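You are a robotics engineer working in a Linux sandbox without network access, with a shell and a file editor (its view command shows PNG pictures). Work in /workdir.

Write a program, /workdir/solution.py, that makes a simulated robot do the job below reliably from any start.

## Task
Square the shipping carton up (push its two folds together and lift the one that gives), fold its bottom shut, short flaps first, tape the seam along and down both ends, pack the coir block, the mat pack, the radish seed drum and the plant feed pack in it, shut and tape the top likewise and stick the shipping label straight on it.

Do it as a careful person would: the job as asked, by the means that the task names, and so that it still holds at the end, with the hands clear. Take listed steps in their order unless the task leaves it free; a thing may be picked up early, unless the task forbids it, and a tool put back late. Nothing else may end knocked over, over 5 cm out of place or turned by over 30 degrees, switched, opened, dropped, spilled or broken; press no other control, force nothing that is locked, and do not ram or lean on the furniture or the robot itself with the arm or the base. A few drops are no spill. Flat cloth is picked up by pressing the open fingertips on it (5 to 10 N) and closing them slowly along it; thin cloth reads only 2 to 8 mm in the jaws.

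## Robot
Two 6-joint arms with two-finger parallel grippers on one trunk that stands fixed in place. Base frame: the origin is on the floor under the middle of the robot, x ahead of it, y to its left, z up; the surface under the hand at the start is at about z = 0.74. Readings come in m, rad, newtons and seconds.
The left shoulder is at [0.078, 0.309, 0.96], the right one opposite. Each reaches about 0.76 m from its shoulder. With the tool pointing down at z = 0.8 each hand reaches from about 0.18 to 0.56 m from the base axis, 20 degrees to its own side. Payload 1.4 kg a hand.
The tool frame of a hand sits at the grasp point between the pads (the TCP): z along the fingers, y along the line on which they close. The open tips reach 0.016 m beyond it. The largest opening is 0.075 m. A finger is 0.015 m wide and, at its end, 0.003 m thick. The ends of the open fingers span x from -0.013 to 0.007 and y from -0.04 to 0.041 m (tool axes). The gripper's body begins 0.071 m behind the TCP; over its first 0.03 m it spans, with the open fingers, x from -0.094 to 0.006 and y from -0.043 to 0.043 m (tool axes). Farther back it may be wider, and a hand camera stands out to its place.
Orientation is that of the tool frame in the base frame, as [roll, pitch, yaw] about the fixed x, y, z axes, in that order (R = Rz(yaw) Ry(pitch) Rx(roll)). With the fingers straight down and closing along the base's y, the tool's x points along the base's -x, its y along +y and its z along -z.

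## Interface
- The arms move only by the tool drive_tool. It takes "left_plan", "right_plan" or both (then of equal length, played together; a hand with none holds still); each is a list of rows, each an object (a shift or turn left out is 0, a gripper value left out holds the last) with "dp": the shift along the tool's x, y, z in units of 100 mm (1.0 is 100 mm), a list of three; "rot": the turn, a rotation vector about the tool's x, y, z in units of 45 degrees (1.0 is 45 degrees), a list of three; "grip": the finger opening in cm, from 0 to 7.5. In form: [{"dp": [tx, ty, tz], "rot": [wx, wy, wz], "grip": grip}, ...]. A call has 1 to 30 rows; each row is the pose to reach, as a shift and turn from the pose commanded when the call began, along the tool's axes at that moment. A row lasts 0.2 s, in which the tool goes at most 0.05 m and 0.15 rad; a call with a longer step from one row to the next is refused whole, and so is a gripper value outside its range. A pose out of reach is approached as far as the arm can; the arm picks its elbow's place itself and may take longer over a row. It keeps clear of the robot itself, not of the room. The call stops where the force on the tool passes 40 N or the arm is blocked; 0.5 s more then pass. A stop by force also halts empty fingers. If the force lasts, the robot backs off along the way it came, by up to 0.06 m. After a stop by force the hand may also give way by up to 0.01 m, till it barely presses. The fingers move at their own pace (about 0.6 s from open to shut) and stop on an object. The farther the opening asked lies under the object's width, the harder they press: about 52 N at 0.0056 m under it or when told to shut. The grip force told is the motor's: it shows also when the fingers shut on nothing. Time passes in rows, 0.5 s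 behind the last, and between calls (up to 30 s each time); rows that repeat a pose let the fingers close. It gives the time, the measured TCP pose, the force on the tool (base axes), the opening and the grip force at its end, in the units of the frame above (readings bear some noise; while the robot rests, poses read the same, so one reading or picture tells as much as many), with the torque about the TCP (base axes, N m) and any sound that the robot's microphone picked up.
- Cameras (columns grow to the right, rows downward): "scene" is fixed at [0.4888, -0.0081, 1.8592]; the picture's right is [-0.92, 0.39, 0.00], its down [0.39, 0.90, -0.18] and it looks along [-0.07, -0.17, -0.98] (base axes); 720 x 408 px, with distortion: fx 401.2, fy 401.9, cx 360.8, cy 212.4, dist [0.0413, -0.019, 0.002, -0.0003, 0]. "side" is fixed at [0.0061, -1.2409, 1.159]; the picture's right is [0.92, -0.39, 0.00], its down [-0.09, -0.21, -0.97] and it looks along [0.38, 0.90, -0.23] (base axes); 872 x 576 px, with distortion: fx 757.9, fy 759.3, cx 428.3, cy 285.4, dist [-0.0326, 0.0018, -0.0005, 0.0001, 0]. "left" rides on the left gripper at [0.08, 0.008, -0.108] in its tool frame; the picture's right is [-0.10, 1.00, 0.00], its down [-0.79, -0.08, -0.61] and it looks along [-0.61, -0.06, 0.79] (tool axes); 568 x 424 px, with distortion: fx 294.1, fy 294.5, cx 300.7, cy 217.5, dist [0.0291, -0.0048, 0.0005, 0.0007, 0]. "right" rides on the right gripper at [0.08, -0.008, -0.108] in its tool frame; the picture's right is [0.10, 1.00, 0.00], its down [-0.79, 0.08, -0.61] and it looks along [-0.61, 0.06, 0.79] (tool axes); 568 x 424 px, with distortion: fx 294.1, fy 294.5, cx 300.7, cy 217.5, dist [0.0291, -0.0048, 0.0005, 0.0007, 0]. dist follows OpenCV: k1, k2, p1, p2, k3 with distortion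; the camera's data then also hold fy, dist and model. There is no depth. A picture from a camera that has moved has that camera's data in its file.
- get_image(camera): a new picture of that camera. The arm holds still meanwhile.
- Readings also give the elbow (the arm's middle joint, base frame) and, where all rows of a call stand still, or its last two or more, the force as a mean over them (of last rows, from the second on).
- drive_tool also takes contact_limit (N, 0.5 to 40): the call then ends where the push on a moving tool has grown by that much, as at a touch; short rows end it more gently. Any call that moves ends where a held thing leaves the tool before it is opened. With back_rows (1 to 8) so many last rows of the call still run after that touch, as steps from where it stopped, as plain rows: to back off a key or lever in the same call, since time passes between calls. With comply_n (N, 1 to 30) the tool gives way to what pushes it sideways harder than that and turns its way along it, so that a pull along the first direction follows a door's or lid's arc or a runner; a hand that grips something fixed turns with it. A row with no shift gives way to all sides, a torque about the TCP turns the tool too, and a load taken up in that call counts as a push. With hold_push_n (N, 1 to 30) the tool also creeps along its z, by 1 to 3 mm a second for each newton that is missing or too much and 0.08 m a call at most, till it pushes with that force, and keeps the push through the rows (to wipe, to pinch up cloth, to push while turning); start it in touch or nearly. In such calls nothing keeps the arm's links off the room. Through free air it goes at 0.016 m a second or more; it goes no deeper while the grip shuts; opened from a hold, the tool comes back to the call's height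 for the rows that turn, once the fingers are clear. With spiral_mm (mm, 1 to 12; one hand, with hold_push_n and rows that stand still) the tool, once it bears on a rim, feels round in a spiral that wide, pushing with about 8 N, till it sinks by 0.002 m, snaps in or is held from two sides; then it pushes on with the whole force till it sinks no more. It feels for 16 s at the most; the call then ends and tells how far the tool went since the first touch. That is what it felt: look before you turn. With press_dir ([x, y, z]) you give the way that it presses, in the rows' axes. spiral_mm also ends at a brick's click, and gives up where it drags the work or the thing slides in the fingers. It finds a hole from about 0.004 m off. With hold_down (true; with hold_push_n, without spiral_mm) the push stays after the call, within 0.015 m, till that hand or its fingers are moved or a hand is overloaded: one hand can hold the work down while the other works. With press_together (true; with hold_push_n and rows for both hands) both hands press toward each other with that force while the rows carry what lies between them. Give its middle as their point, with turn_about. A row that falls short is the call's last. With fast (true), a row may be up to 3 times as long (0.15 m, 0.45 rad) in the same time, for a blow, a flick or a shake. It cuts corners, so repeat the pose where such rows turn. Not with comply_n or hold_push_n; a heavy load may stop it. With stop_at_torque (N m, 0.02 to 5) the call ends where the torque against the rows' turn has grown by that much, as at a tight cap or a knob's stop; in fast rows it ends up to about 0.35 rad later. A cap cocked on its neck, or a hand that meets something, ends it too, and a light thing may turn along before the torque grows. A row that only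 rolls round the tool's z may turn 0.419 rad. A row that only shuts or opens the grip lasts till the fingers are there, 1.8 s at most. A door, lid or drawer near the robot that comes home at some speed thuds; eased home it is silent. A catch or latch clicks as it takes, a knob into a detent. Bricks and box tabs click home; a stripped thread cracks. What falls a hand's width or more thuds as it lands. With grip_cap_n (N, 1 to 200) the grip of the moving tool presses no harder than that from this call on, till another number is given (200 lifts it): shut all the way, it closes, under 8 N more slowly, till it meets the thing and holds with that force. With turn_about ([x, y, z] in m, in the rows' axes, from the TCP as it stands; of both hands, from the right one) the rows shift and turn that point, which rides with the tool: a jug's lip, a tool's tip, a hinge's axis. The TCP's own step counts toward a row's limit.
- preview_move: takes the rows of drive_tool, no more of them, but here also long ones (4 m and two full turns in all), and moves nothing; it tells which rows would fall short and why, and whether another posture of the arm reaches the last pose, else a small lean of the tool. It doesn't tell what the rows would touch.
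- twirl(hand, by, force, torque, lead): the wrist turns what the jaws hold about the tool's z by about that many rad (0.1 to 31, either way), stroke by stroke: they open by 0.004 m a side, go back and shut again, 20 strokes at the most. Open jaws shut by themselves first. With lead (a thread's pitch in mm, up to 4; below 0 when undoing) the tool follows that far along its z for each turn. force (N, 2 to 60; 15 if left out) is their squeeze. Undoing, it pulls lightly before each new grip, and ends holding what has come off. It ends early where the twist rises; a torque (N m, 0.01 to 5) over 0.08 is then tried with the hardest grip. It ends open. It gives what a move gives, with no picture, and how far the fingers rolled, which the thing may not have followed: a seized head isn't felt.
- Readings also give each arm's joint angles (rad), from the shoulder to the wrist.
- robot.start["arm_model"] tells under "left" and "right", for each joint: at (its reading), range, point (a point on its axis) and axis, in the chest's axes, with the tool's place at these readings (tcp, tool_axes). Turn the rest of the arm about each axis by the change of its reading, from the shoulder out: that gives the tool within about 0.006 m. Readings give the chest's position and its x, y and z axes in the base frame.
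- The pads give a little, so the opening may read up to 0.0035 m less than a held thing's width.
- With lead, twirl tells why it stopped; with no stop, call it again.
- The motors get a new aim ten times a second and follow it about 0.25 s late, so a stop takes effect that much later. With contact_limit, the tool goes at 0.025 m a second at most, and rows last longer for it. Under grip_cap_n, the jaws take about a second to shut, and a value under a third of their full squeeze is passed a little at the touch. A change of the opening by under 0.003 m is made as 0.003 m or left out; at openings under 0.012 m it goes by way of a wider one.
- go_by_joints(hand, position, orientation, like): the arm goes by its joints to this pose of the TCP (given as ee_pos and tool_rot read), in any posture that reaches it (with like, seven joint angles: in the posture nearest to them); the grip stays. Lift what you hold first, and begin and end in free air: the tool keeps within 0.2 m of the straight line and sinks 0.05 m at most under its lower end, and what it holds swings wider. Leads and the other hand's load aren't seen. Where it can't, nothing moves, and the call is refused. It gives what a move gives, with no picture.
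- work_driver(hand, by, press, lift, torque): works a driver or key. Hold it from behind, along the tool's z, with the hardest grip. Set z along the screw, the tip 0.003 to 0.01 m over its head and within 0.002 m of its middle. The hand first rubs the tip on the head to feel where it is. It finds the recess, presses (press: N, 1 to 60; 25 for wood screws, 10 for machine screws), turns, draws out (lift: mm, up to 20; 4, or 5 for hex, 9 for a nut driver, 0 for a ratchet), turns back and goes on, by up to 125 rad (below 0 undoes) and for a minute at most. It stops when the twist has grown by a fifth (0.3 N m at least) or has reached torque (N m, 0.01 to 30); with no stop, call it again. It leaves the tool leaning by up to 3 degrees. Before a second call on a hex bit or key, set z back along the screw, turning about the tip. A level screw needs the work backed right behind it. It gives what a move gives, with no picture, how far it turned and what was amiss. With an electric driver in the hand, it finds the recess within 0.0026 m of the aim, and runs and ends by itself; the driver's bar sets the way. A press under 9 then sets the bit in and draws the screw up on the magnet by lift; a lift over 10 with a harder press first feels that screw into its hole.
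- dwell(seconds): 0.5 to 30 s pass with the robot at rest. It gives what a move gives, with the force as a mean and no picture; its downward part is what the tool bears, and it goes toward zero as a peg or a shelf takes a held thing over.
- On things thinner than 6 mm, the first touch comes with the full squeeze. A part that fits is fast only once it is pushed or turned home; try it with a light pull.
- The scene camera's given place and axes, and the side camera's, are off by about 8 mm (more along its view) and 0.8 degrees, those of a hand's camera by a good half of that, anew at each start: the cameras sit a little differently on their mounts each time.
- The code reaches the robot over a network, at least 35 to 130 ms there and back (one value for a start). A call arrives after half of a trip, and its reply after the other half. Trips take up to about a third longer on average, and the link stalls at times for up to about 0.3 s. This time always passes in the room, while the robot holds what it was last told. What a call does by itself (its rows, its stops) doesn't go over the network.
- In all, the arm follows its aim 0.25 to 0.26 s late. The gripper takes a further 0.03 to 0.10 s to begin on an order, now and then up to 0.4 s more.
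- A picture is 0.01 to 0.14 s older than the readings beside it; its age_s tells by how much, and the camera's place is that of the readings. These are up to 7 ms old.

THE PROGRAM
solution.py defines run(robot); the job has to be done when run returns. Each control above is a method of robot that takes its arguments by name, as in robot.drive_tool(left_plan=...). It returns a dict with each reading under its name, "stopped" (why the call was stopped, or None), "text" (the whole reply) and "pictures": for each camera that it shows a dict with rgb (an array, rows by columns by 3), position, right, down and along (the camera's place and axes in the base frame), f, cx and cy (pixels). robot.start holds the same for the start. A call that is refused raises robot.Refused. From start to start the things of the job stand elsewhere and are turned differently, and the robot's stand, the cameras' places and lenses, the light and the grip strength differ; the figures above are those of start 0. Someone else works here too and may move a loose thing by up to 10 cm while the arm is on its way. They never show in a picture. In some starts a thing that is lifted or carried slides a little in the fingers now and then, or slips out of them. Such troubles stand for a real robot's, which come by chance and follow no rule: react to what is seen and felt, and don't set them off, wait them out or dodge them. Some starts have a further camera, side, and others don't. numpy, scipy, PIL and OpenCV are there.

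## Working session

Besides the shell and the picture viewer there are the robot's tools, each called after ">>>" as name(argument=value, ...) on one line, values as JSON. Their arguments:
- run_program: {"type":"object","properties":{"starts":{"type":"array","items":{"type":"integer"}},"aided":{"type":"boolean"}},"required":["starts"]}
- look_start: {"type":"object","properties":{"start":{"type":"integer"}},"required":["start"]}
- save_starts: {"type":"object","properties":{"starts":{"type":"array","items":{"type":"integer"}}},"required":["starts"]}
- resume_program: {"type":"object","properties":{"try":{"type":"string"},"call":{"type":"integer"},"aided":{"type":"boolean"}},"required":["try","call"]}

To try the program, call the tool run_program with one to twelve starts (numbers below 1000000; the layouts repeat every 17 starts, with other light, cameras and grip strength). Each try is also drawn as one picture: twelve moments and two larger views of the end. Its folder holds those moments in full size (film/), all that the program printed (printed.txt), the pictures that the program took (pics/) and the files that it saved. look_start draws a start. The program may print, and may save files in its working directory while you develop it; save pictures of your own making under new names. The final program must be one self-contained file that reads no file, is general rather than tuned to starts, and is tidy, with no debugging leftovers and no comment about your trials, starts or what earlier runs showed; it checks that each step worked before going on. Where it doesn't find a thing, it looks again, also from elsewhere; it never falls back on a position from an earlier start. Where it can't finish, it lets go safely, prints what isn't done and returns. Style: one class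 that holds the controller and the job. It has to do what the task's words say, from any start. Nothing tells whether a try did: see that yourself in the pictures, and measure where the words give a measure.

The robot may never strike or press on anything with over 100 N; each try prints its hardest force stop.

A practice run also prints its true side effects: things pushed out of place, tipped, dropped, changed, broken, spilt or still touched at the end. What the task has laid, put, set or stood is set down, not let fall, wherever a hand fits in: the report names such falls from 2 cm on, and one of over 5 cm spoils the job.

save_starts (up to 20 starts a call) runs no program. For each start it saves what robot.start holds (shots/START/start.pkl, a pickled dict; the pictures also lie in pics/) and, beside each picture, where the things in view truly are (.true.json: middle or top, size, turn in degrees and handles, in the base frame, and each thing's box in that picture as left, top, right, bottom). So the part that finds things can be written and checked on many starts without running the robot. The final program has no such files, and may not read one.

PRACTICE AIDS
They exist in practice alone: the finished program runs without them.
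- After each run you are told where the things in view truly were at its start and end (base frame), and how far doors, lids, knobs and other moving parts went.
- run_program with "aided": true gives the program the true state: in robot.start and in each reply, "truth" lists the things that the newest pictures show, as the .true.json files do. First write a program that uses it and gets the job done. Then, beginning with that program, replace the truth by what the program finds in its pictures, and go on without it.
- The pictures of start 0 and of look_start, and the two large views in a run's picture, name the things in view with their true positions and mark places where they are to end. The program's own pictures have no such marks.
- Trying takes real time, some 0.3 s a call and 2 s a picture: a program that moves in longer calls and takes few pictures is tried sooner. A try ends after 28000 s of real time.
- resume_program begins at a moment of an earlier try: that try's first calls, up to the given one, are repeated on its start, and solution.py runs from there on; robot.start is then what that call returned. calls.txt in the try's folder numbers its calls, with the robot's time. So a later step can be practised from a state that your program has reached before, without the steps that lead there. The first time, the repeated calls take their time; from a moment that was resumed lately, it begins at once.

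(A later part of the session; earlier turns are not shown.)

```bash
cd /workdir && python3 - <<'E'
from ed import *
put('confirm','')
put('look_at','''
    def aim_camera(self, hand, point, sight, distance):
        """Turns a hand's camera on a point, along about that line of sight."""
        random = np.random.default_rng(2)
        off = random.normal(0, 1, (3000, 3)) * random.uniform(0, 0.4, (3000, 1))
        line, far = unit(unit(sight) + off), random.uniform(0.85, 1.5, 3000)
        R = leaning(heading(line), np.arccos(-line[:, 2]) / DEG, heading(line) + random.normal(0, 50, 3000)) @ rot(Y, 18)
        p = point - (distance * far)[:, None] * line - R @ self.lenses[hand].p
        cost = (norm(off) / 0.3) ** 2 + (3 * far - 3) ** 2 + 0.5 * np.abs(inverse(p, R, hand)[0][:, 5])
        self.travel(**{hand: self.rate(hand, p[:, None], R[:, None], 0.0, cost, ample=0.06)[0].ways[0]._replace(grip=0.0)})
''')
sub('''        warmth = [np.clip(tints(view.rgb) @ np.float32((0, 1, -1)), -0.05, 0.65) for view in views]
''','')
sub('for view, image in zip(views, warmth):','for view in views:')
sub('find_steps(view, image, pixels, normal, reach if view.camera in SIDE else min(reach, 10))','find_steps(view, pixels, normal, reach if view.camera in SIDE else min(reach, 10))')
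sub('def find_steps(view, image, pixels, normal, reach):\n    """How far along each normal the image falls','def find_steps(view, pixels, normal, reach):\n    """How far along each normal the warmth of the card falls off')
sub('sample(image, line)','sample(view.warmth, line)')
sub('''        self._dbg = matches, misses(x)
''','')
sub('return changed(view, tints=relative_tints(view, self.table_z))','return changed(view, tints=relative_tints(view, self.table_z), warmth=warmth(view.rgb))')
sub('def lattice(','''def warmth(rgb):
    return np.clip(tints(rgb) @ np.float32((0, 1, -1)), -0.05, 0.65)


def lattice(''')
sub('''def relative_tints(''','''SURE = {"leaflet": 0.5, "carton": 0.72, "table": 0.45, "feeder": 0.72, "gun": 0.72,
        "coir block": 0.66, "mat pack": 0.66, "radish seed drum": 0.72, "plant feed pack": 0.66}


def relative_tints(''')
sub('''def without(view, boxes):
    """The view with the pixels of boxes left out."""
    mask = view.open.copy()
''','''def without(view, boxes):
    """The view with the pixels of boxes left out."""
    mask = view.open.copy()
''')
sub('return changed(view, open=mask, maps={})','return changed(view, open=mask)')
sub('* inside, 0, 1) * view.open\n    return view.maps[colour]','* inside, 0, 1)\n    return view.maps[colour] * view.open')
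sub('view = Record(camera=camera, rgb=','view = Record(camera=camera, maps={}, rgb=')
E
sed -i 's/v.maps={}$/v.maps={}; v.warmth=warmth(v.rgb); s.rehearsal=None/' off.py
ls runs/016_start*/ -d; ls runs/016_start5 | wc -l; ls runs/021_start5 | tr '\n' ' '; ls runs/018*/ runs/016_start17 | tr '\n' ' '
```

```text
runs/016_start17/
runs/016_start19/
runs/016_start24/
runs/016_start25/
runs/016_start26/
runs/016_start28/
runs/016_start5/
12
calls.txt film film.png log.txt mark_cal.pk mark_sq.pk mark_t1.pk pics printed.txt rec.pkl solution.py view0000_left.pk view0000_right.pk view0000_scene.pk view0003_scene.pk view0006_left.pk view0009_left.pk view0012_left.pk view0015_left.pk view0018_left.pk view0021_left.pk view0024_left.pk view0027_left.pk view0030_left.pk view0033_left.pk view0036_left.pk view0039_left.pk view0044_right.pk view0047_right.pk view0050_right.pk view0053_right.pk view0056_right.pk view0059_right.pk view0062_right.pk view0065_right.pk view0068_right.pk view0071_right.pk view0074_right.pk view0077_right.pk view0095_scene.pk view0105_scene.pk runs/016_start17: calls.txt film film.png log.txt pics printed.txt rec.pkl solution.py view0000_left.pk view0000_right.pk view0000_scene.pk view0003_scene.pk  runs/018_start22/: calls.txt film film.png log.txt mark_end.pk pics printed.txt rec.pkl solution.py view0000_left.pk view0000_right.pk view0000_scene.pk view0003_scene.pk view0005_left.pk view0007_left.pk view0009_left.pk view0011_left.pk view0013_left.pk view0015_left.pk view0017_left.pk view0019_left.pk view0021_left.pk view0023_left.pk view0025_left.pk view0027_left.pk view0029_left.pk view0031_left.pk view0033_left.pk view0035_left.pk view0037_left.pk view0039_left.pk view0041_left.pk view0043_left.pk view0045_left.pk view0047_left.pk view0049_left.pk view0051_left.pk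 view0053_left.pk view0055_left.pk view0057_left.pk view0059_left.pk view0061_left.pk view0064_right.pk view0066_right.pk view0068_right.pk view0070_right.pk view0072_right.pk view0074_right.pk view0076_right.pk view0078_right.pk view0080_right.pk view0082_right.pk view0084_right.pk view0086_right.pk view0088_right.pk view0090_right.pk view0092_right.pk view0094_right.pk view0096_right.pk view0098_right.pk view0100_right.pk view0102_right.pk view0104_right.pk view0106_right.pk view0108_right.pk view0110_right.pk view0112_right.pk view0115_right.pk view0117_right.pk view0119_right.pk view0121_right.pk view0123_scene.pk 
```

```bash
cd /workdir && cat > a.py <<'E'
from off import *
n,_,st,T=pickle.loads(zlib.decompress(open('runs/021_start5/mark_cal.pk','rb').read()))
s=Packer.__new__(Packer); vars(s).update(st)
V=[s.locate(load(f)[1]) for f in views('021_start5')[3:28]]
for k in ['feeder','gun',*GOODS]:
    t=s.things[k]; hide=[b for m,x in s.things.items() if m not in(k,'carton') for b in solid(x)]
    per=360 if k in('gun','feeder') else 180 if GOODS[k][0]>GOODS[k][1] else 90
    def one(W):
        f=search([without(v,hide) for v in W],LOOKS[k],t.p[2],lambda p:norm(p-t.p)<.12)
        return f,'%d/%d:%.0f,%.0f'%(f.score*100,f.seen*100,norm(f.p-t.p)*1000,wrap(heading(f.R[:,0])-heading(t.R[:,0]),per)) if f.score else '-'
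    pose=np.r_[t.p,heading(t.R[:,0])][None]
    W=[v for v in V[1:] if likeness([v],LOOKS[k],pose)[1]>.85]
    t0=time.time(); print(k[:6],'scene',one(V[:1])[1],'all',one(V)[1],'%.1fs'%(time.time()-t0),'|',*[one([v])[1]+'@%d'%(np.arcsin(unit(v.p-t.p)[2])/DEG) for v in W[:9]])
E
python3 a.py
```

```text
feeder scene 100/100:1,-0 all 82/100:4,-0 1.2s | 96/100:4,-1@37 76/100:25,-89@21
gun scene 100/100:5,0 all 79/100:5,3 1.8s | 77/100:4,6@18 66/100:6,-1@14 75/100:5,7@16 91/100:10,3@23
coir b scene 86/100:2,-0 all 78/100:2,-2 0.8s | 87/100:5,-1@37 80/89:4,-2@32 87/100:3,0@30 86/98:4,-1@29 86/100:4,2@41 86/100:6,-0@44 93/100:3,1@22 81/97:2,-2@30 85/100:3,-0@38
mat pa scene 86/100:1,-3 all 84/100:2,-1 1.2s | 83/100:4,-0@34 84/100:4,-0@31 86/96:3,-1@33 92/90:1,0@51 87/100:3,-0@40 81/100:4,2@22 90/89:2,2@36 83/100:107,58@29
radish scene 98/100:3,-18 all 71/100:1,-30 0.8s | 75/91:34,-19@22 81/100:47,-11@22 83/100:38,40@21 72/78:40,-23@20 81/100:19,-14@27 81/99:14,1@31
plant  scene 92/100:1,1 all 80/100:1,4 1.6s | 92/100:8,-2@24 93/100:4,3@22 70/61:4,2@22 87/100:9,-12@29 86/93:2,10@36 86/100:6,2@29
```

```bash
cd /workdir && cat > src/50_find.py <<'E'

    # ------------------------------------------------------------ finding the things

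    def spot(self, name, views, reach=None):
        """Looks for a thing in pictures, anywhere or within reach of where it last was, and notes where it is."""
        known = self.things.get(name)

        def allowed(p):
            on_table = self.inside_table(p) > -0.02 if self.table and name not in ("table", "leaflet") else p[:, 0] > 0
            return on_table & (norm(p - known.p) < reach) if reach else on_table

        hidden = [box for other, thing in self.things.items() if other != name for box in solid(thing)
                  if name == "table" or name != "carton" and getattr(thing, "angle", 90) > 5]
        found = search([without(view, hidden) for view in views], LOOKS[name], self.table_z + {"gun": 0.029, "carton": 0.006}.get(name, 0),
                       allowed, range(-60, 61, 8) if name in ("table", "leaflet") else range(0, 360, 15))
        sure = found.score > SURE[name] and found.seen > (0.2 if name in ("table", "leaflet") else 0.7)
        log('   spot', self.tell_spot(name, found, sure))
        if sure and name == "table":
            self.table = found
        elif sure:
            self.things[name] = Record(kind=name, p=found.p, R=found.R, **({"angle": 2, "flaps": {}} if name == "carton" else {}))
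        return sure

    def hunt(self, name):
        """Looks for a thing from above, and then all over the table with the hands' cameras."""
        self.stow(*SIDE)
        views = [self.look("scene")]
        if self.spot(name, views):
            return
        guess = self.things[name].p if name in self.things else vec(0.4, {"gun": -0.5, "feeder": 0.4}.get(name, 0), self.table_z)
        points = [(hand, vec(*arm_foot(hand)[:2], self.table_z) + far * rot(Z, side * azimuth)[:, 0])
                  for (hand, side), (far, azimuth) in product(SIDE.items(), ((0.4, -40), (0.55, -20), (0.3, 0), (0.5, 15), (0.42, 40), (0.38, 70)))]
        for hand, point in sorted(points, key=lambda item: norm(item[1] - guess)):
            with suppress(Trouble):
                self.stow(OTHER[hand])
                self.aim_camera(hand, point, point - arm_foot(hand) - 0.5 * Z, 0.38)
                views.append(self.look(hand))
                if self.spot(name, views[-1:]) or self.mounts[hand].any() and self.spot(name, views):
                    return
        raise Trouble(f"the {name} is nowhere to be seen")

    def survey(self):
        """Finds everything on the table, and calibrates arms and cameras on the flat carton."""
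        self.stow(*SIDE)
        views = [self.first_view, self.look("scene")]
        for name in LOOKS:
            self.spot(name, views)
        if "carton" not in self.things:
            self.hunt("carton")
        for hand in SIDE:
            for way in self.survey_poses(hand, 12):
                with suppress(Trouble):
                    self.travel(**{hand: way})
                    views.append(self.look(hand))
            self.stow(hand)
        for _ in range(2):
            self.orient_flat_carton(views)
            fit = self.calibrate(views)
        log('   calibrated', fit)
        if fit < 0.6:
            raise Trouble("the pictures of the flat carton do not agree")
        missing = [name for name in LOOKS if name != "carton" and not (self.spot(name, views[:2]) or self.spot(name, views))]
        for name in missing:
            self.things.pop(name, None)
            self.hunt(name)

    def orient_flat_carton(self, views):
        """The slit between the upper flaps lies off the middle, away from the fold that gives."""
        carton = self.things["carton"]
        slits = vec(*product(np.linspace(0.02, 0.04, 21), (-0.11, -0.09, -0.07, 0.07, 0.09, 0.11), (0.005,))).reshape(21, 6, 3)
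        depth = np.zeros(2)
        for view, k in product(views, (0, 1)):
            pixels = project(view, carton.p + slits @ (carton.R @ rot(Z, 180 * k)).T)
            if sample(view.open, pixels).all() and (view.camera == "scene" or self.mounts[view.camera].any()):
                light = sample(view.tints[..., 0], pixels).mean(1)
                depth[k] += np.median(light) - light.min()
        log('   slit', depth)
        self.things["carton"] = changed(carton, R=carton.R @ rot(Z, 180 * (depth[0] > depth[1])))

    def fit_carton(self, views, guess, reaches):
        """Fits the carton's place, squareness and loose flaps to its outline. Its score is the share of the outline that shows."""
        loose = [(wall, end) for wall in WALLS for end in (-1, 1) if end not in self.taped and guess.angle > 5]
        spread = np.r_[0.03, 0.03, 0.002, 15, 0.5 if self.taped or guess.angle < 5 else 15, [6] * len(loose)]
        others = [box for name, thing in self.things.items() if name != "carton" for box in solid(thing)]

        def model(x):
            carton = changed(guess, R=rot(Z, x[3]) @ guess.R, angle=guess.angle + x[4])
            low = min(plate.centre @ carton.R[2] - np.abs(carton.R[2] @ plate.axes) @ plate.half
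                      for key, plate in carton_plates(carton).items() if key in WALLS or key in loose and abs(carton.R[2, 1]) > 0.5)
            carton.p = vec(*guess.p[:2], self.table_z - low + CARD * (bool(self.taped) and carton.R[2, 1] > 0.5)) + x[:3]
            carton.flaps = guess.flaps | {key: guess.flaps.get(key, 0) + turn for key, turn in zip(loose, x[5:])}
            return carton, placed(carton_plates(carton).values(), carton.p, carton.R)

        def misses(x):
            boxes = model(x)[1]
            return np.concatenate([((project(view, spots(boxes, which, local)) - found) * normal).sum(1)
                                   for view, which, local, found, normal in matches])

        x = np.zeros(len(spread))
        for reach in reaches:
            boxes, matches, count = model(x)[1], [], 1
            for view in views:
                which, local, normal = outline(view, boxes)
                points = spots(boxes, which, local)
                pixels = project(view, points)
                offset, fall = find_steps(view, pixels, normal, reach if view.camera in SIDE else max(reach / 2.5, 3))
                shown = ~behind(view.p, points, others) & (sample(view.open, pixels + vec(-5, 0, 5)[:, None, None] * normal).min(0) > 0.5)
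                good, count = shown & (fall > 0.18), count + shown.sum()
                matches.append((view, which[good], local[good], (pixels + offset[:, None] * normal)[good], normal[good]))
            x = improve(misses, x, spread, reach / 4, 0.15)
        return changed(model(x)[0], score=np.sum(np.abs(misses(x)) < 2) / count, count=count)

    def find_carton(self, views, before):
        """Finds the carton as the last step should have left it or, failing that, as it may be instead."""
        expected, reaches = self.things["carton"], (24, 14, 8, 5, 3)

        def anywhere(guess):
            points = np.vstack([lattice(plate._replace(half=plate.half * (0.93, 0.93, 0)), 3)[::3] for plate in carton_plates(guess).values()])
            found = search(views, [("card", points @ guess.R.T)], guess.p[2], lambda p: norm(p - guess.p) < 0.2, range(-60, 61, 10))
            return self.fit_carton(views, changed(guess, p=found.p, R=found.R @ guess.R) if found.score else guess, reaches)

        best = self.fit_carton(views, expected, reaches)
        if best.score < 0.75:
            guesses = [expected, before]
            if abs(expected.R[2, 2]) > 0.5:
                guesses += [changed(expected, angle=angle, p=vec(*expected.p[:2], self.table_z + CARD + WIDTH / 2 * sin(angle))) for angle in (20, 40, 60)]
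            fits = [best, self.fit_carton(views, before, reaches), *map(anywhere, guesses)]
            log('   guesses', [round(fit.score, 2) for fit in fits])
            best = max(fits, key=lambda fit: fit.score + 0.03 * (fit is fits[0]))
        log('   carton', self.tell_carton(best))
        if best.score < 0.45:
            raise Trouble("the carton is not to be made out")
        self.things["carton"] = best

    def observe(self, before):
        """Looks at the carton from both sides and from above, and finds the loose things anew."""
        for hand, side in SIDE.items():
            self.aim_camera(hand, self.things["carton"].p, vec(0.4, -0.65 * side, -0.65), 0.34)
        views = [self.look(camera) for camera in self.mounts]
        self.find_carton(views, before)
        for name in ("gun", *GOODS):
            if name in self.things:
                self.spot(name, views, 0.16)

    def confirm(self, name, *hands):
        """Just before hands meet a thing, looks whether it is still there."""
        known = self.things[name]
        if self.rehearsal:
            return known
        views = [self.look(camera) for camera in (*hands, "scene")]
        if name == "carton":
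            found = self.fit_carton(views, known, (10, 5, 3))
            log('   confirm', self.tell_carton(found))
            if found.count > 40 and (found.score < 0.35 or norm(found.p - known.p) > 0.01):
                raise Trouble("the carton has moved")
        elif not self.spot(name, views, 0.16):
            self.missed = name
            raise Trouble(f"the {name} is not where it was")
        elif norm(self.things[name].p - known.p) > 0.02:
            raise Trouble(f"the {name} has moved")
        return self.things[name]
E
cat > src/80_job.py <<'E'

    # ------------------------------------------------------------ the job

    def lay_out(self, goal):
        """Slides the flat carton to where both hands can square it."""
        if goal is not self.things["carton"]:
            self.slide("carton", goal, {hand: vec(0, 0.1 * side, 0.007) for hand, side in SIDE.items()})

    def squaring_steps(self, goal):
        self.lay_out(goal)
        self.square_up()
        self.carry_carton(-1, self.work.spot, -90)

    def closing_steps(self, work):
        self.note("carton", Record(kind="carton", angle=88, flaps={}, p=vec(*work.spot, self.table_z + HEIGHT / 2 + FLAP), R=rot(Z, -90) @ rot(X, -90)))
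        for end in (-1, 1):
            self.fold_flaps()
            self.carry_carton(end, work.spot, work.yaw)
            self.fold_flaps()
            self.stow("right")
            self.bear_gun(WORKING_GRASP)
            self.hold_flaps()
            self.tape_seam()
            self.unload("right")
            if end < 0:
                self.tumble(work.spot)
                self.tumble(work.spot)
                self.carry_carton(1, work.spot, -90)
        gun = self.things["gun"]
        gaps = [box_distance(gun.p + GUN_BALLS[:, :3] @ gun.R.T, box) - GUN_BALLS[:, 3] for box in solid(self.things["carton"])]
        self.rehearsal.gap = min(self.rehearsal.gap, np.min(gaps) - 0.015)

    def plan_work(self):
        """Chooses where and how turned the carton is to be closed, by going through the steps in thought."""
        choices = sorted(product((0.425, 0.41, 0.44), np.arange(-0.21, 0.1, 0.03), (0, -5, 5)),
                         key=lambda c: abs(c[0] - 0.425) + abs(c[1] + 0.025) + abs(c[2]) / 250)
        self.zones["work"] = best = cheapest(lambda work: self.rehearse(Packer.closing_steps, work),
                                             [Record(spot=vec(x, y), yaw=min(-21 + 100 * y, -22) + turn) for x, y, turn in choices], 1.5)
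        self.work = best.choice
        log('   work', self.work.spot, self.work.yaw, best.cost, best.room, best.gap, best.apart)

    def plan_squaring(self):
        """Chooses where to square the carton: where it lies if that will do, else as near there as may be."""
        carton = self.things["carton"]

        def effort(goal):
            return norm(goal.p - carton.p) / 0.2 + abs(wrap(heading(goal.R[:, 0]) - heading(carton.R[:, 0]))) / 60

        goals = [changed(carton, p=vec(x, side * y, carton.p[2]), R=rot(Z, side * yaw))
                 for x, y, yaw, side in product((0.34, 0.37, 0.4, 0.43), (0, 0.04, 0.08, 0.12, 0.16, 0.2), (80, 90, 100), (-1, 1))]
        goals = sorted((goal for goal in goals if effort(goal) > 0.2 and carton.angle < 5), key=effort)[:40]
        self.zones["squaring"] = best = cheapest(lambda goal: self.rehearse(Packer.squaring_steps, goal), [carton] + goals,
                                                 0.3 + 1.5 * self.tries["sliding the flat carton"])
        log('   squaring', best.choice.p, heading(best.choice.R[:, 0]), effort(best.choice), best.cost, best.room, best.gap, best.apart)
        return best.choice

    def tape(self):
        """Presses the long flaps down and tapes the seam."""
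        self.take_gun(WORKING_GRASP)
        self.hold_flaps()
        if self.tape_seam():
            self.taped.add(self.lid().end)
        self.stow("left", outward=20)
        self.put_down("right", self.arms["right"].load.thing)

    def next_step(self):
        """What has to be done now, going by what was last seen: its name, the method and its arguments."""
        carton, gun, end = self.things["carton"], self.things["gun"], 1 if self.taped else -1
        part = "top" if end > 0 else "bottom"

        def folded(walls):
            return min(carton.flaps.get((wall, end), 0) for wall in walls) > 35

        if len(self.taped) < 2:
            self.zones.pop("squaring", None)
            unsquared = abs(carton.R[2, 2]) > 0.5 and carton.angle < 68
            goal = self.plan_squaring() if unsquared else carton
            parking = self.plan_parking()
            for name in self.in_the_way():
                return f"moving the {name} aside", self.relocate, name
            if parking is not gun:
                return "laying the tape gun ready", self.shift_gun, parking
            if goal is not carton:
                return "sliding the flat carton", self.lay_out, goal
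            if unsquared:
                return "squaring the carton", self.square_up, 26 + 3 * self.tries["squaring the carton"]
            if end * carton.R[2, 1] < 0.5 and abs(carton.R[2, 2]) < 0.5:
                return "turning the carton over", self.tumble, self.work.spot
            yaw = self.work.yaw if folded(SHORT) else -90
            astray = norm(carton.p[:2] - self.work.spot) / 0.012 + abs(wrap(heading(carton.R[:, 0]) - yaw, 180)) / 6
            if end * carton.R[2, 1] < 0.5 or astray > (5 if folded(LONG) else 2 if folded(SHORT) else 4):
                return f"standing the carton {part} up at {yaw:.0f} degrees", self.carry_carton, end, self.work.spot, yaw
            for name in SLOTS:
                if end > 0 and name in self.things:
                    self.zones.clear()
                    return f"packing the {name}", self.pack, name
            if not folded(LONG):
                return f"folding the {part}'s {'long' if folded(SHORT) else 'short'} flaps", self.fold_flaps
            return f"taping the {part}", self.tape
        if norm(gun.p - self.gun_home.p) > 0.02 or gun.R[:, 0] @ self.gun_home.R[:, 0] < cos(8):
            return "putting the tape gun back", self.shift_gun, self.gun_home
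        if not self.labelled:
            return "sticking the label on", self.stick_label
        return None

    def recover(self):
        """After a step has gone wrong: lets go of the carton, puts back what is still held and backs away."""
        for hand, arm in self.arms.items():
            pose = self.pose(hand)
            if arm.load and self.gap(hand) < arm.load.width - 0.012:
                self.missed = arm.load.thing.kind
                self.release(hand, changed(arm.load.thing, p=vec(*pose.p[:2], arm.load.thing.p[2])), 0.03)
            with suppress(Trouble):
                self.move(0.06, **{hand: pose})
                if not arm.load:
                    self.set_grip(hand, max(self.gap(hand), 0.015))
                self.move(0.06, **{hand: self.raised(hand, pose, 0.04)})
        for hand, arm in self.arms.items():
            if arm.load:
                self.put_down(hand, arm.load.thing)
            self.stow(hand, outward=20)

    def do_job(self):
        self.survey()
        self.mark('cal')
        self.plan_work()
        self.work_on()

    def work_on(self):
        while step := self.next_step():
            task, method, *arguments = step
            self.tries[task] += 1
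            if self.tries[task] > 5:
                raise Trouble(f"{task} does not work")
            before = self.things["carton"]
            log('>>', task)
            try:
                method(*arguments)
            except Trouble as trouble:
                print(f"While {task}: {trouble}.")
                log('TROUBLE', trouble, self.where(trouble))
                self.recover()
            self.observe(before)
            if self.missed:
                self.hunt(self.missed)
                self.missed = None
            self.mark(task)
E
python3 - <<'E'
from ed import *
sub('from collections import namedtuple','from collections import Counter, namedtuple')
sub('''        self.first_views = [self.view(camera, robot.start["pictures"][camera]) for camera in self.mounts]
''','''        self.first_view = [self.view(camera, robot.start["pictures"][camera]) for camera in self.mounts][-1]
        self.work = self.gun_home = self.missed = None
        self.taped, self.labelled, self.tries = set(), False, Counter()
''')
t=open('src/25_looks.py').read(); a=t.index('    "table": [("table"'); b=t.index('    "leaflet": [("white"'); c=t.index('    "feeder": [("white"')
open('src/25_looks.py','w').write(t[:a]+t[b:c]+t[a:b]+t[c:])
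sub('def fold_flaps(self, deepest, seconds):','def fold_flaps(self):')
sub('''        short = walls["left"] in SHORT
''','''        short = walls["left"] in SHORT
        deepest, seconds = (137, 15) if short else (92, 10)
''')
sub('def tumble(self):','def tumble(self, spot):')
sub('middles = vec(*carton.p[:2], self.table_z) - lows[:, None] * Z','middles = np.c_[carton.p[:2] + turns[:, None] / 90 * (spot - carton.p[:2]), self.table_z - lows]')
sub('''        self.settle(*SIDE)
        self.move(0.04, **ways(slice(1), 10))''','''        self.confirm("carton", *SIDE)
        self.settle(*SIDE)
        self.move(0.04, **ways(slice(1), 10))''')
sub('''        self.stow(OTHER[hand])
        self.travel(**{hand: Way(first.p + 0.05 * opening, first.R, 0.04)})
''','''        self.make_way(OTHER[hand], best.balls)
        self.travel(**{hand: Way(first.p + 0.05 * opening, first.R, 0.04)})
        self.confirm("carton", hand)
''')
sub('''    def stow(self''','''    def make_way(self, hand, balls):
        if ball_gap(self.balls(hand), balls).min() < 0.08:
            self.stow(hand, outward=20)

    def stow(self''')
sub('''        arm.held = np.c_[(GUN_BALLS[:, :3] - grasp.p) @ grasp.R, GUN_BALLS[:, 3]]
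        arm.weight, arm.weight_at, arm.contact = 4.6, (vec(0.11, 0.015, 0) - grasp.p) @ grasp.R, (ROLLER - grasp.p) @ grasp.R
        self.move(0.08, right=self.raised("right", way, 0.05))
''','''        self.gun_home = self.gun_home or gun
        self.bear_gun(grasp)
        self.move(0.08, right=self.raised("right", way, 0.05))

    def bear_gun(self, grasp):
        arm = self.arms["right"]
        arm.held = np.c_[(GUN_BALLS[:, :3] - grasp.p) @ grasp.R, GUN_BALLS[:, 3]]
        arm.weight, arm.weight_at, arm.contact = 4.6, (vec(0.11, 0.015, 0) - grasp.p) @ grasp.R, (ROLLER - grasp.p) @ grasp.R
''')
sub('''        gun, arm = self.things["gun"], self.arms["right"]
        self.travel''','''        gun = self.things["gun"]
        self.travel''')
sub('''        arm.load, arm.held, arm.weight, arm.contact = None, np.zeros((0, 4)), 0.0, TIP
        self.things[place.kind] = place
''','''        self.unload(hand)
        self.things[place.kind] = place

    def unload(self, hand):
        arm = self.arms[hand]
        arm.load, arm.held, arm.weight, arm.contact = None, np.zeros((0, 4)), 0.0, TIP
''')
put('parking_place','''
    def plan_parking(self):
        """A place for the gun, clear of the work, where the hand can take it from the roller's side. It may lie there already."""
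        gun = self.things["gun"]
        self.zones.pop("gun", None)
        x, y, yaw = grid(np.arange(0.1, 0.6, 0.02), np.arange(-0.8, -0.2, 0.02), range(-40, 120, 10))
        p, R = np.vstack([gun.p, np.c_[x, y, 0 * x + gun.p[2]]]), np.vstack([[gun.R], rot(Z, yaw)])
        q, room = true_inverse(p + R @ WORKING_GRASP.p, R @ WORKING_GRASP.R, "right", self.arms["right"].error)
        keep = np.flatnonzero((room > 0.06) & (q[:, 5] > 0))
        p, R = p[keep], R[keep]
        centres, radii = p[:, None] + GUN_BALLS[:, :3] @ np.swapaxes(R, 1, 2), GUN_BALLS[:, 3]
        gap = (self.free_room(centres, ("gun", *GOODS)) - radii).min(1)
        crowd = sum((norm(centres - self.things[name].p) < 0.1).any(1) for name in GOODS if name in self.things)
        cost = 6 * np.maximum(1 - gap / 0.025, 0) ** 2 + 0.3 * crowd + 3 * norm(p - gun.p + 0.1 * (R - gun.R)[..., 0]) + 4 * (keep > 0)
        best = self.rate("right", (p + R @ WORKING_GRASP.p)[:, None], (R @ WORKING_GRASP.R)[:, None], 0.06, cost,
                         ("table",), ("gun", "carton", "arm", *GOODS))[0]
        log('   park', keep[best.index] > 0, p[best.index], heading(R[best.index, :, 0]), gap[best.index], best.room, best.gap)
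        place = changed(gun, p=p[best.index], R=R[best.index]) if keep[best.index] else gun
        self.zones["gun"] = Record(boxes=solid(place), balls=vec(*[(*at.p + 0.03 * at.R[:, 0], 0.04) for at in (gun, place)]))
        return place
''')
sub('''        gaps = [box_distance(points, box) for zone in self.zones.values() for box in zone.boxes]
        dots = np.insert(points, 3, 0, -1)[..., None, :]
        return np.min(gaps + [ball_gap(dots, some) for zone in self.zones.values() for some in np.array_split(zone.balls, 8)], 0)
''','''        gap = np.ones(points.shape[:-1])
        for zone in self.zones.values():
            for box in zone.boxes:
                gap = np.minimum(gap, box_distance(points, box))
            for ball in zone.balls:
                gap = np.minimum(gap, norm(points - ball[:3]) - ball[3])
        return gap
''')
put('relocate','''
    def in_the_way(self):
        """The goods that lie where the work will be, the worst first."""
        gaps = {name: self.zone_gap(lattice(solid(self.things[name])[0], 3)).min() for name in GOODS if name in self.things}
        return sorted((name for name in gaps if gaps[name] < 0.012 - 0.012 * self.tries[f"moving the {name} aside"]), key=gaps.get)

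    def relocate(self, name, taker=None):
        """Sets one of the goods down at a free spot, handy for the hand that is to take it next."""
        good, size = self.things[name], GOODS[name]
        near = min(SIDE, key=lambda hand: norm(good.p - arm_foot(hand)))
        outward = (good.p - arm_foot(near)) * (1, 1, 0)
        if norm(outward) > 0.69:
            self.make_way(OTHER[near], np.r_[good.p, 0.3][None])
            return self.slide(name, changed(good, p=good.p - 0.08 * unit(outward)), {near: (size[2] + 0.004) * Z - 0.012 * unit(outward)})
        x, y = grid(np.arange(0.2, 0.8, 0.025), np.arange(-0.8, 0.81, 0.025))
        spots = np.c_[x, y, 0 * x + self.table_z]
        around = spots[:, None] + circle(norm(size[:2]) / 2, size[2])[::3]
        gap = np.min([self.free_room(around, (name,)).min(1)] + [norm(spots - self.things[other].p) - 0.085
                                                                 for other in GOODS if other in self.things and other != name], 0)

        def plan(hand):
            pinch, away = self.pinch(hand, name), (spots - arm_foot(taker or hand))[:, :2]
            cost = 6 * np.maximum(1 - gap / 0.04, 0) ** 2 + ((norm(away) - 0.36) / 0.12) ** 2 + 2 * norm(spots - good.p)
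            k, turn = grid(np.argsort(cost + 50 * np.maximum(norm(spots - arm_foot(hand)) - 0.65, 0))[:60], range(-60, 61, 15))
            turns = rot(Z, heading(away[k]) - heading(-pinch.hold.R[:, 0]) + turn)
            put = self.rate(hand, (spots[k] + turns @ (pinch.hold.p - good.p))[:, None], (turns @ pinch.hold.R)[:, None], 0.075,
                            cost[k] + (turn / 70) ** 2, ("table",), (name, "arm"), ample=0.02)[0]
            return Record(cost=pinch.cost + put.cost, pinch=pinch, balls=np.vstack([pinch.balls, put.balls]),
                          place=changed(good, p=spots[k[put.index]], R=turns[put.index] @ good.R))

        best = cheapest(plan, SIDE)
        log('   relocate', best.pinch.hand, best.place.p, best.cost, best.pinch.cost, best.pinch.gap)
        self.make_way(OTHER[best.pinch.hand], best.balls)
        self.pick(name, best.pinch)
        self.put_down(best.pinch.hand, best.place)
''')
put('free_spots','')
put('grasp','''
    def grasp(self, hand, name, hold, width, force=200):
        """Shuts the fingers on a thing; hold is the pose that the tool then has in the thing's axes."""
        self.settle(hand)
        self.set_grip(hand, 0, force)
        if abs(self.gap(hand) - width) > 0.008:
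            raise Trouble(f"the {name} is not in the fingers")
        self.arms[hand].load = Record(thing=self.things.pop(name), width=width, p=hold.p, R=hold.R)
''')
sub('self.grasp("right", "gun", 0.022)','self.grasp("right", "gun", grasp, 0.022)')
put('pick','''
    def pick(self, name, pinch):
        good, size, hand, way, hold = self.things[name], GOODS[name], pinch.hand, pinch.ways[0], pinch.hold
        hold = Way((hold.p - good.p) @ good.R, good.R.T @ hold.R)
        self.travel(**{hand: self.raised(hand, way, 0.05)._replace(grip=0.075)})
        way = way._replace(p=way.p + self.confirm(name, hand).p - good.p)
        self.move(0.06, **{hand: way})
        self.grasp(hand, name, hold, size[1], 12)
        balls = np.linspace(-0.5, 0.5, 3)[:, None] * (size[0] - size[1]) * X + size[2] / 2 * Z
        self.arms[hand].held = np.c_[(balls - hold.p) @ hold.R, [0.6 * size[1]] * 3]
        self.move(0.08, **{hand: self.raised(hand, way, 0.06)})
''')
put('pack','''
    def pack(self, name):
        """Sets one of the goods in its place in the carton or, if it lies awkwardly for that, somewhere handier first."""
        good, lid = self.things[name], self.lid()
        slot = vec(*lid.at(*SLOTS[name], 0)[:2], self.table_z)

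        def plan(hand):
            put = self.slot_pose(hand, name, slot)
            with suppress(Trouble):
                pinch = self.pinch(hand, name, put.offset, put.tilt, 12)
                if pinch.cost < 3 + 2 * self.tries[f"packing the {name}"]:
                    return Record(cost=put.cost + pinch.cost, hand=hand, put=put, pinch=pinch)
            return Record(cost=put.cost + 10 + 10 * norm(good.p - arm_foot(hand)), hand=hand, pinch=None)

        best = cheapest(plan, SIDE)
        log('   pack', best.hand, best.cost, best.pinch and (round(best.put.cost, 1), round(best.put.gap, 3), round(best.put.room, 2), round(best.pinch.gap, 3)))
        if not best.pinch:
            return self.relocate(name, best.hand)
        hand, (low, *_, high) = best.hand, best.put.ways
        entry = self.raised(hand, low, HEIGHT + FLAP)
        self.stow(OTHER[hand], outward=20)
        self.pick(name, best.pinch)
        self.travel(**{hand: entry})
        self.confirm("carton", hand)
        self.move(0.08, **{hand: high})
        self.settle(hand)
        self.move(0.04, **{hand: low})
        self.release(hand, good, 0.01)
        del self.things[name]
        self.move(0.08, **{hand: [high, entry]})
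''')
sub('ROLL, ROLLER, ROLLER_RADIUS =','SLOTS = {"mat pack": (-0.066, -0.012), "coir block": (0.066, -0.015), "radish seed drum": (0, 0.028), "plant feed pack": (0, -0.034)}\nROLL, ROLLER, ROLLER_RADIUS =')
sub('''        self.lift_off("left")
''','''        self.lift_off("left")
        return True
''')
sub('''        self.lift_off(other)
        self.lab()
''','''        self.lift_off(other)
        self.labelled = True
''')
sub('        self.lab()\n','',5)
E
cat > dev.py <<'E'


# ======== DEV ========
import pickle, time, traceback, zlib
LOG = None
def log(*a):
    global LOG
    if LOG is None: LOG = open('log.txt', 'w')
    if not QUIET: print(*[np.round(x, 3).tolist() if isinstance(x, (np.ndarray, float, tuple, list)) else x for x in a], file=LOG, flush=True)
QUIET = []
mm = lambda v: ','.join(str(int(round(x * 1000))) for x in v)
NAMES = {'gun': 'green tape gun', 'feeder': 'label feeder', 'carton': 'shipping carton'}
class Spy:
    def __init__(s, robot): s.r = robot; s.n = 0; s.T = {}; s.start = robot.start; s.Refused = robot.Refused; s.now = {}; s.fake = type(robot).__name__ == 'Fake'; s.take(robot.start)
    def take(s, r):
        s.now = {t['name'].replace('shipping carton ', ''): t | {'n': s.n} for t in r.get('truth') or []}; s.T.update(s.now)
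    def __getattr__(s, k):
        def f(**kw):
            s.n += 1; r = getattr(s.r, k)(**kw); s.take(r); return r
        return f
def true_thing(T, k):
    t = T.get(NAMES.get(k, k))
    if not t: return None
    R = rot(Z, t['yaw'] + 90 * (k in ('feeder', 'leaflet'))); p = vec(*t['centre'][:2], t['foot_top_z'][0])
    if k == 'carton': return Record(kind=k, angle=2, flaps={}, R=R, p=p + .006 * Z + 0.075 * R[:, 0])
    return Record(kind=k, p=vec(*t['handles'][0]) if k == 'gun' else p - R @ vec(0.0965 * (k == 'leaflet'), 0, 0), R=R)
class Dev(Packer):
    def rehearse(s, *a):
        QUIET.append(1)
        try: return super().rehearse(*a)
        finally: QUIET.pop()
    def send(s, paths, options):
        try: super().send(paths, options)
        except Trouble: s.tell(paths); raise
    def play(s, states, **o):
        super().play(states, **o); s.rehearsal or s.tell(states)
    def tell(s, paths):
        l = s.reading; o = ''
        for h in paths:
            a, b = s.pose(h), s.aim(h)
            o += f" {h[0].upper()} {mm(a.p)} e{mm(a.p - b.p)} r{norm(unspin(a.R @ b.R.T)) / DEG:.0f} F{mm(vec(*l[h + '_ft_force']) / 1000)} g{1000 * s.gap(h):.0f}"
            L = s.arms[h].load; t = L and s.robot.now.get(NAMES.get(L.thing.kind, L.thing.kind))
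            if t:
                R = a.R @ L.R.T; p = a.p - R @ L.p
                o += f" [{mm((t['handles'][0] - p if L.thing.kind == 'gun' else t['centre'] - p - R[:, 2] * GOODS[L.thing.kind][2] / 2) @ R)} t{t['tilt']}" + (f" c{mm((t['centre'] - p) @ R)}]" if L.thing.kind == 'gun' else ']')
        log(f" {s.robot.n} {l['clock']:.0f}s{o}")
        for k, v in l.items():
            if not (k.startswith(('left_', 'right_', 'chest')) or k in ('text', 'clock', 'pictures', 'truth', 'arm_model') or 'joints allow' in k or 'stopped in' in k or v is None or v == 'rip'): log('    !', k, ':', str(v))
        s.box()
    def box(s):
        T = s.robot.T; f = lambda k: '%d' % T[k]['now'] if k in T else '.'
        o = ' '.join(e[0] + ':' + ','.join(f(f'{w} {e} flap') for w in ('left', 'right', 'front', 'back')) for e in ('bottom', 'top')) + ' w' + f('left wall' if 'left wall' in T else 'right wall')
        b = T.get('shipping carton')
        if b: o += f" {b['centre']} y{b['yaw']:.0f} t{b['tilt']}"
        if T and o != getattr(s, '_o', None): log('      box', o)
        s._o = o
    def tell_spot(s, k, f, sure):
        t = true_thing(s.robot.T, k); o = f"{k[:4]} {f.score:.2f}/{f.seen:.1f}" + ' NO' * (not sure)
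        per = 360 if k in ('gun', 'feeder') else 180 if k not in GOODS or GOODS[k][0] > GOODS[k][1] else 1e-3 if 'drum' in k else 90
        return o + ('' if not f.score else f" err {mm((f.p - t.p) @ t.R)} {wrap(heading(f.R[:, 0]) - heading(t.R[:, 0]), per):.0f}" if t else f" at {mm(f.p[:2])} {heading(f.R[:, 0]):.0f}")
    def tell_carton(s, c):
        T = {k: t for k, t in s.robot.T.items() if t.get('n', 0) > s.robot.n - 6}; P = dict(zip(carton_plates(c), placed(carton_plates(c).values(), c.p, c.R)))
        E = [P[w].centre - T[n]['centre'] for w in WALLS for n in [w + ' wall' if w != 'front' else 'shipping carton'] if n in T]; s.box()
        return (f"{c.score:.2f}/{c.count} at {mm(c.p)} y{heading(c.R[:, 0]):.0f} w{c.angle:.0f} " + ' '.join(','.join('%d' % c.flaps.get((w, e), 0) for w in ('left', 'right', 'front', 'back')) for e in (-1, 1))
                + (f" err {mm(np.mean(E, 0))} max {np.abs(E).max() * 1000:.0f}" if E else ''))
    def where(s, e): return ' '.join(f.name + ':%d' % f.lineno for f in traceback.extract_tb(e.__traceback__)[1:])
    def look(s, camera):
        v = super().look(camera); s.keep(v); return v
    def keep(s, v):
        if not s.robot.fake: open(f'view{s.robot.n:04d}_{v.camera}.pk', 'wb').write(zlib.compress(pickle.dumps((changed(v, tints=None, warmth=None, maps={}), s.state() | {'T': s.robot.T})), 1))
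    def pic(s, *cs):
        for c in cs:
            try: s.robot.get_image(camera=c)
            except s.robot.Refused: pass
        s.box()
    def state(s): return {k: v for k, v in vars(s).items() if k not in ('robot', 'first_view', 'reading')} | {'reading': {k: v for k, v in s.reading.items() if k.startswith(('left_', 'right_', 'clock'))}}
    def mark(s, name):
        if 'side' in s.robot.start['pictures'] or getattr(s, '_side', 0): s._side = 1; s.pic('side')
        log('==', s.robot.n, name); open(f'mark_{s.robot.n}.pk', 'wb').write(zlib.compress(pickle.dumps((s.robot.n, name, s.state(), s.robot.T))))
        if globals().get('STOP', '~') in name: raise SystemError('stop')
def run(robot):
    t0 = time.time(); spy = Spy(robot); C = globals().get('Dry', Dev)
    try:
        if 'STATE' in globals():
            s = C.__new__(C); spy.n, name, st, T = pickle.loads(zlib.decompress(STATE)); vars(s).update(globals().get('NEW', {}) | st); s.robot = spy; spy.T = T
            if spy.fake:
                for h in SIDE: robot.setp(h, *s.arms[h].command); robot.st[h + '_finger_gap'] = s.gap(h)
            s.work or s.plan_work()
            s.work_on()
        else:
            s = C(spy); s.keep(s.first_view); s.do_job()
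        s.stow(*SIDE); log('DONE')
    except Exception as e:
        log('EXC', repr(e), Dev.where(0, e)); s.pic('side', 'scene')
    finally:
        log('real', round(time.time() - t0), 'cpu', round(time.process_time()), 'clock', s.reading['clock'])
E
cat > drycls.py <<'E'
class Dry(Dev):
    """no vision: everything is where it is believed to be"""
    def survey(s):
        s.table_z,th=pickle.load(open('/workdir/scenes.pk','rb'))[s.robot.r.n]; s.things=dict(th); s.table=s.things.pop('table'); s.stow(*SIDE)
        for h in SIDE: s.survey_poses(h,12)
    def observe(s,before):
        for hand,side in SIDE.items(): s.watch(hand)
    def confirm(s,name,*h): return s.things[name]
    def grasp(s,hand,name,hold,width,force=200): s._w=width; super().grasp(hand,name,hold,width,force); s._w=0
    def set_grip(s,hand,opening,force=200):
        super().set_grip(hand,opening,force)
        if opening==0 and not s.rehearsal: s.reading[hand+'_finger_gap']=s.robot.r.st[hand+'_finger_gap']=getattr(s,'_w',0)
    def joints(s,hand): return s.arms[hand].q if len(s.arms)==2 else super().joints(hand)
    def box(s): pass
E
python3 - <<'E'
from ed import *
sub('''        for hand, side in SIDE.items():
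            self.aim_camera(hand, self.things["carton"].p, vec(0.4, -0.65 * side, -0.65), 0.34)
''','''        for hand in SIDE:
            self.watch(hand)
''')
sub('''    def observe(self''','''    def watch(self, hand):
        self.aim_camera(hand, self.things["carton"].p, vec(0.4, -0.65 * SIDE[hand], -0.65), 0.34)

    def observe(self''')
t=open('dry.py').read()
t=t.replace("s.st=dict(s.start);","s.n=n; s.st=dict(s.start);")
t=t[:t.index("os.makedirs")]+'''for n in sys.argv[1].split(','):
    os.makedirs(f'/tmp/dry/{n}',exist_ok=True); os.chdir(f'/tmp/dry/{n}'); os.system('rm -f *; cat /workdir/solution.py /workdir/drycls.py > sol.py')
    import importlib.util as U; sp=U.spec_from_file_location('sol','sol.py'); m=sys.modules['sol']=U.module_from_spec(sp); sp.loader.exec_module(m)
    f=Fake(int(n)); m.run(f); L=open('log.txt').read().split('\\n'); print(n,f.calls,sum(l.startswith('>>') for l in L),'steps',*L[-3:-1],*[l[:150] for l in L if l.startswith('TROUBLE')][:2])
'''
open('dry.py','w').write(t)
t=open('off.py').read()
t=t.replace("s.robot=Record(T=T,fake=True); s.truth();","s.robot=Record(T=T,fake=True); s.things={k:true_thing(T,k) for k in LOOKS if true_thing(T,k)};").replace("    if 'shipping carton' in T: s.things['carton']=s.true_flat()\n","")
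open('off.py','w').write(t)
E
./mk 5; grep -v "^ [0-9]\|^==\|roll\|fold [0-9]\|hover\|landed\|park False" /tmp/dry/5/log.txt | cut -c1-150
```

```text
5 363 23 steps DONE real 81 cpu 81 clock 763.7
   work [0.425, -0.03] -24.0 0.794 0.136 0.022 0.009
   squaring [0.37, -0.04, 0.75] -100.0 0.364 9.651 0.121 -0.006 0.063
   park True [0.38, -0.54, 0.773] 40.0 0.078 0.349 0.052
>> moving the coir block aside
   relocate left [0.325, 0.425, 0.744] 2.739 1.193 0.039
   squaring [0.37, -0.04, 0.75] -100.0 0.364 9.651 0.121 -0.006 0.063
   park True [0.38, -0.54, 0.773] 40.0 0.078 0.349 0.052
>> laying the tape gun ready
   squaring [0.37, -0.04, 0.75] -100.0 0.364 9.651 0.121 -0.006 0.063
>> sliding the flat carton
   squaring [0.37, -0.04, 0.75] -100.0 0.0 9.651 0.121 -0.006 0.177
>> squaring the carton
>> standing the carton bottom up at -90 degrees
>> folding the bottom's short flaps
>> standing the carton bottom up at -24 degrees
>> folding the bottom's long flaps
>> taping the bottom
>> turning the carton over
turn [70] [10] [15] [0.37, -0.083, 0.925]
>> turning the carton over
turn [60] [15] [30] [0.278, -0.257, 0.925]
>> standing the carton top up at -90 degrees
>> packing the mat pack
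   slot [90.0, 0.0, 5.0, -12.0, 0.028, 0.006]
   slot [90.0, 0.0, 5.0, -12.0, 0.028, 0.006]
   pack left 20.095 None
   relocate left [0.35, 0.175, 0.744] 2.196 1.435 0.014
>> packing the mat pack
   slot [90.0, 0.0, 5.0, -12.0, 0.028, 0.006]
   slot [90.0, 0.0, 5.0, -12.0, 0.028, 0.006]
   pack left 3.453 [3.5, 0.003, 0.31, 0.023]
>> packing the coir block
   slot [90.0, 0.0, 10.0, 12.0, 0.015, 0.006]
   slot [90.0, 0.0, 10.0, 12.0, 0.015, 0.006]
   pack left 5.038 [5.0, 0.002, 0.4, 0.021]
>> packing the radish seed drum
   slot [0.0, -20.0, 0.0, -8.0, 0.0, 0.013]
   slot [270.0, -40.0, 0.0, -4.0, 0.0, 0.013]
   pack right 2.912 [1.4, 0.008, 0.14, 0.015]
>> packing the plant feed pack
   slot [90.0, 20.0, 0.0, 0.0, 0.0, 0.013]
   slot [90.0, -20.0, 0.0, 0.0, 0.0, 0.013]
   pack right 4.656 [0.9, 0.009, 0.36, 0.033]
>> folding the top's short flaps
>> standing the carton top up at -24 degrees
>> folding the top's long flaps
>> taping the top
>> putting the tape gun back
>> sticking the label on
DONE
real 81 cpu 81 clock 763.7
```

```bash
cd /workdir
python3 - <<'E'
from ed import *
sub('''    def send(s, paths, options):''','''    def imagine(s, states):
        r = s.rehearsal; a = r.room, r.gap, r.apart; super().imagine(states); r.why = getattr(r, 'why', {})
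        for k, x, y in zip('rga', a, (r.room, r.gap, r.apart)):
            if y < x: r.why[k] = ''.join(h[0] for h in states) + next(' %s:%d' % (f.name, f.lineno) for f in traceback.extract_stack()[::-1] if f.name not in ('imagine', 'move', 'play', 'travel', 'go', 'shift', 'lift_off'))
    def imagine_carton(s):
        r = s.rehearsal; a = r.gap; super().imagine_carton(); r.why = getattr(r, 'why', {})
        if r.gap < a: r.why['c'] = round(r.gap, 3).item(), int(r.carton.angle), mm(r.carton.p)
    def send(s, paths, options):''')
sub('best.cost, best.room, best.gap, best.apart)','best.cost, best.room, best.gap, best.apart, best.why)',2)
E
echo "STOP='squaring the'" > stop.py; ./mk 5,0,2,8,9,11,32,35 stop.py | cut -c1-50; for n in 5 0 2 8 9 11 32 35; do grep -m2 "   work\|   squaring" /tmp/dry/$n/log.txt; done
```

```text
2 2 0 steps EXC ValueError('min() iterable argumen
8 2 0 steps EXC ValueError('min() iterable argumen
9 2 0 steps EXC ValueError('min() iterable argumen
11 38 3 steps EXC SystemError('stop') do_job:1852 
32 2 0 steps EXC ValueError('min() iterable argume
35 2 0 steps EXC ValueError('min() iterable argume
   work [0.425, -0.03] -24.0 0.794 0.136 0.022 0.009 {'c': (0.115, 88, '425,-30,871'), 'r': 'lr tumble:1308', 'a': 'lr fold_pair:1340', 'g': 'r land_roller:1465'}
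   squaring [0.37, -0.04, 0.75] -100.0 0.364 9.651 0.121 -0.006 0.063 {'c': (0.06, 2, '370,-40,750'), 'r': 'r carry_carton:1276', 'g': 'l square_up:1235', 'a': 'lr slide:1179'}
   work [0.425, -0.06] -27.0 0.993 0.117 0.016 0.009 {'c': (0.027, 88, '425,-60,867'), 'r': 'l tumble:1302', 'a': 'lr fold_pair:1340', 'g': 'lr tumble:1308'}
   squaring [0.43, -0.2, 0.746] -90.0 0.308 1.088 0.176 0.008 0.089 {'c': (0.035, 2, '418,-143,746'), 'r': 'l carry_carton:1276', 'g': 'lr bend:1215', 'a': 'r slide:1176'}
   work [0.425, -0.03] -24.0 0.981 0.118 0.022 0.009 {'c': (0.039, 88, '425,-30,860'), 'r': 'lr tumble:1308', 'a': 'lr fold_pair:1340', 'g': 'r land_roller:1465'}
   work [0.41, 0.03] -17 0.97 0.169 0.012 0.009 {'c': (0.068, 88, '410,30,876'), 'r': 'r tape_seam:1497', 'a': 'lr fold_pair:1340', 'g': 'r land_roller:1465'}
   work [0.44, 0.09] -27 0.895 0.125 0.015 0.009 {'c': (0.023, 88, '440,90,873'), 'r': 'l carry_carton:1270', 'a': 'lr fold_pair:1340', 'g': 'r land_roller:1465'}
   work [0.44, -0.03] -24.0 0.752 0.198 0.019 0.009 {'c': (0.019, 88, '440,-30,871'), 'r': 'lr tumble:1306', 'a': 'lr fold_pair:1340'}
   squaring [0.43, -0.2, 0.75] -100.0 0.896 0.298 0.113 0.019 0.119 {'c': (0.019, 85, '440,-30,890'), 'r': 'l carry_carton:1276', 'g': 'l carry_carton:1270', 'a': 'r slide:1176'}
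   work [0.44, -0.12] -33.0 1.533 0.091 0.02 0.009 {'c': (0.023, 88, '440,-120,869'), 'r': 'l carry_carton:1270', 'a': 'lr fold_pair:1340', 'g': 'lr tumble:1308'}
   work [0.425, -0.18] -39.0 6.051 0.01 0.008 0.01 {'c': (0.019, 88, '425,-180,859'), 'r': 'lr tumble:1308', 'a': 'lr fold_pair:1340', 'g': 'r tumble:1302'}
```

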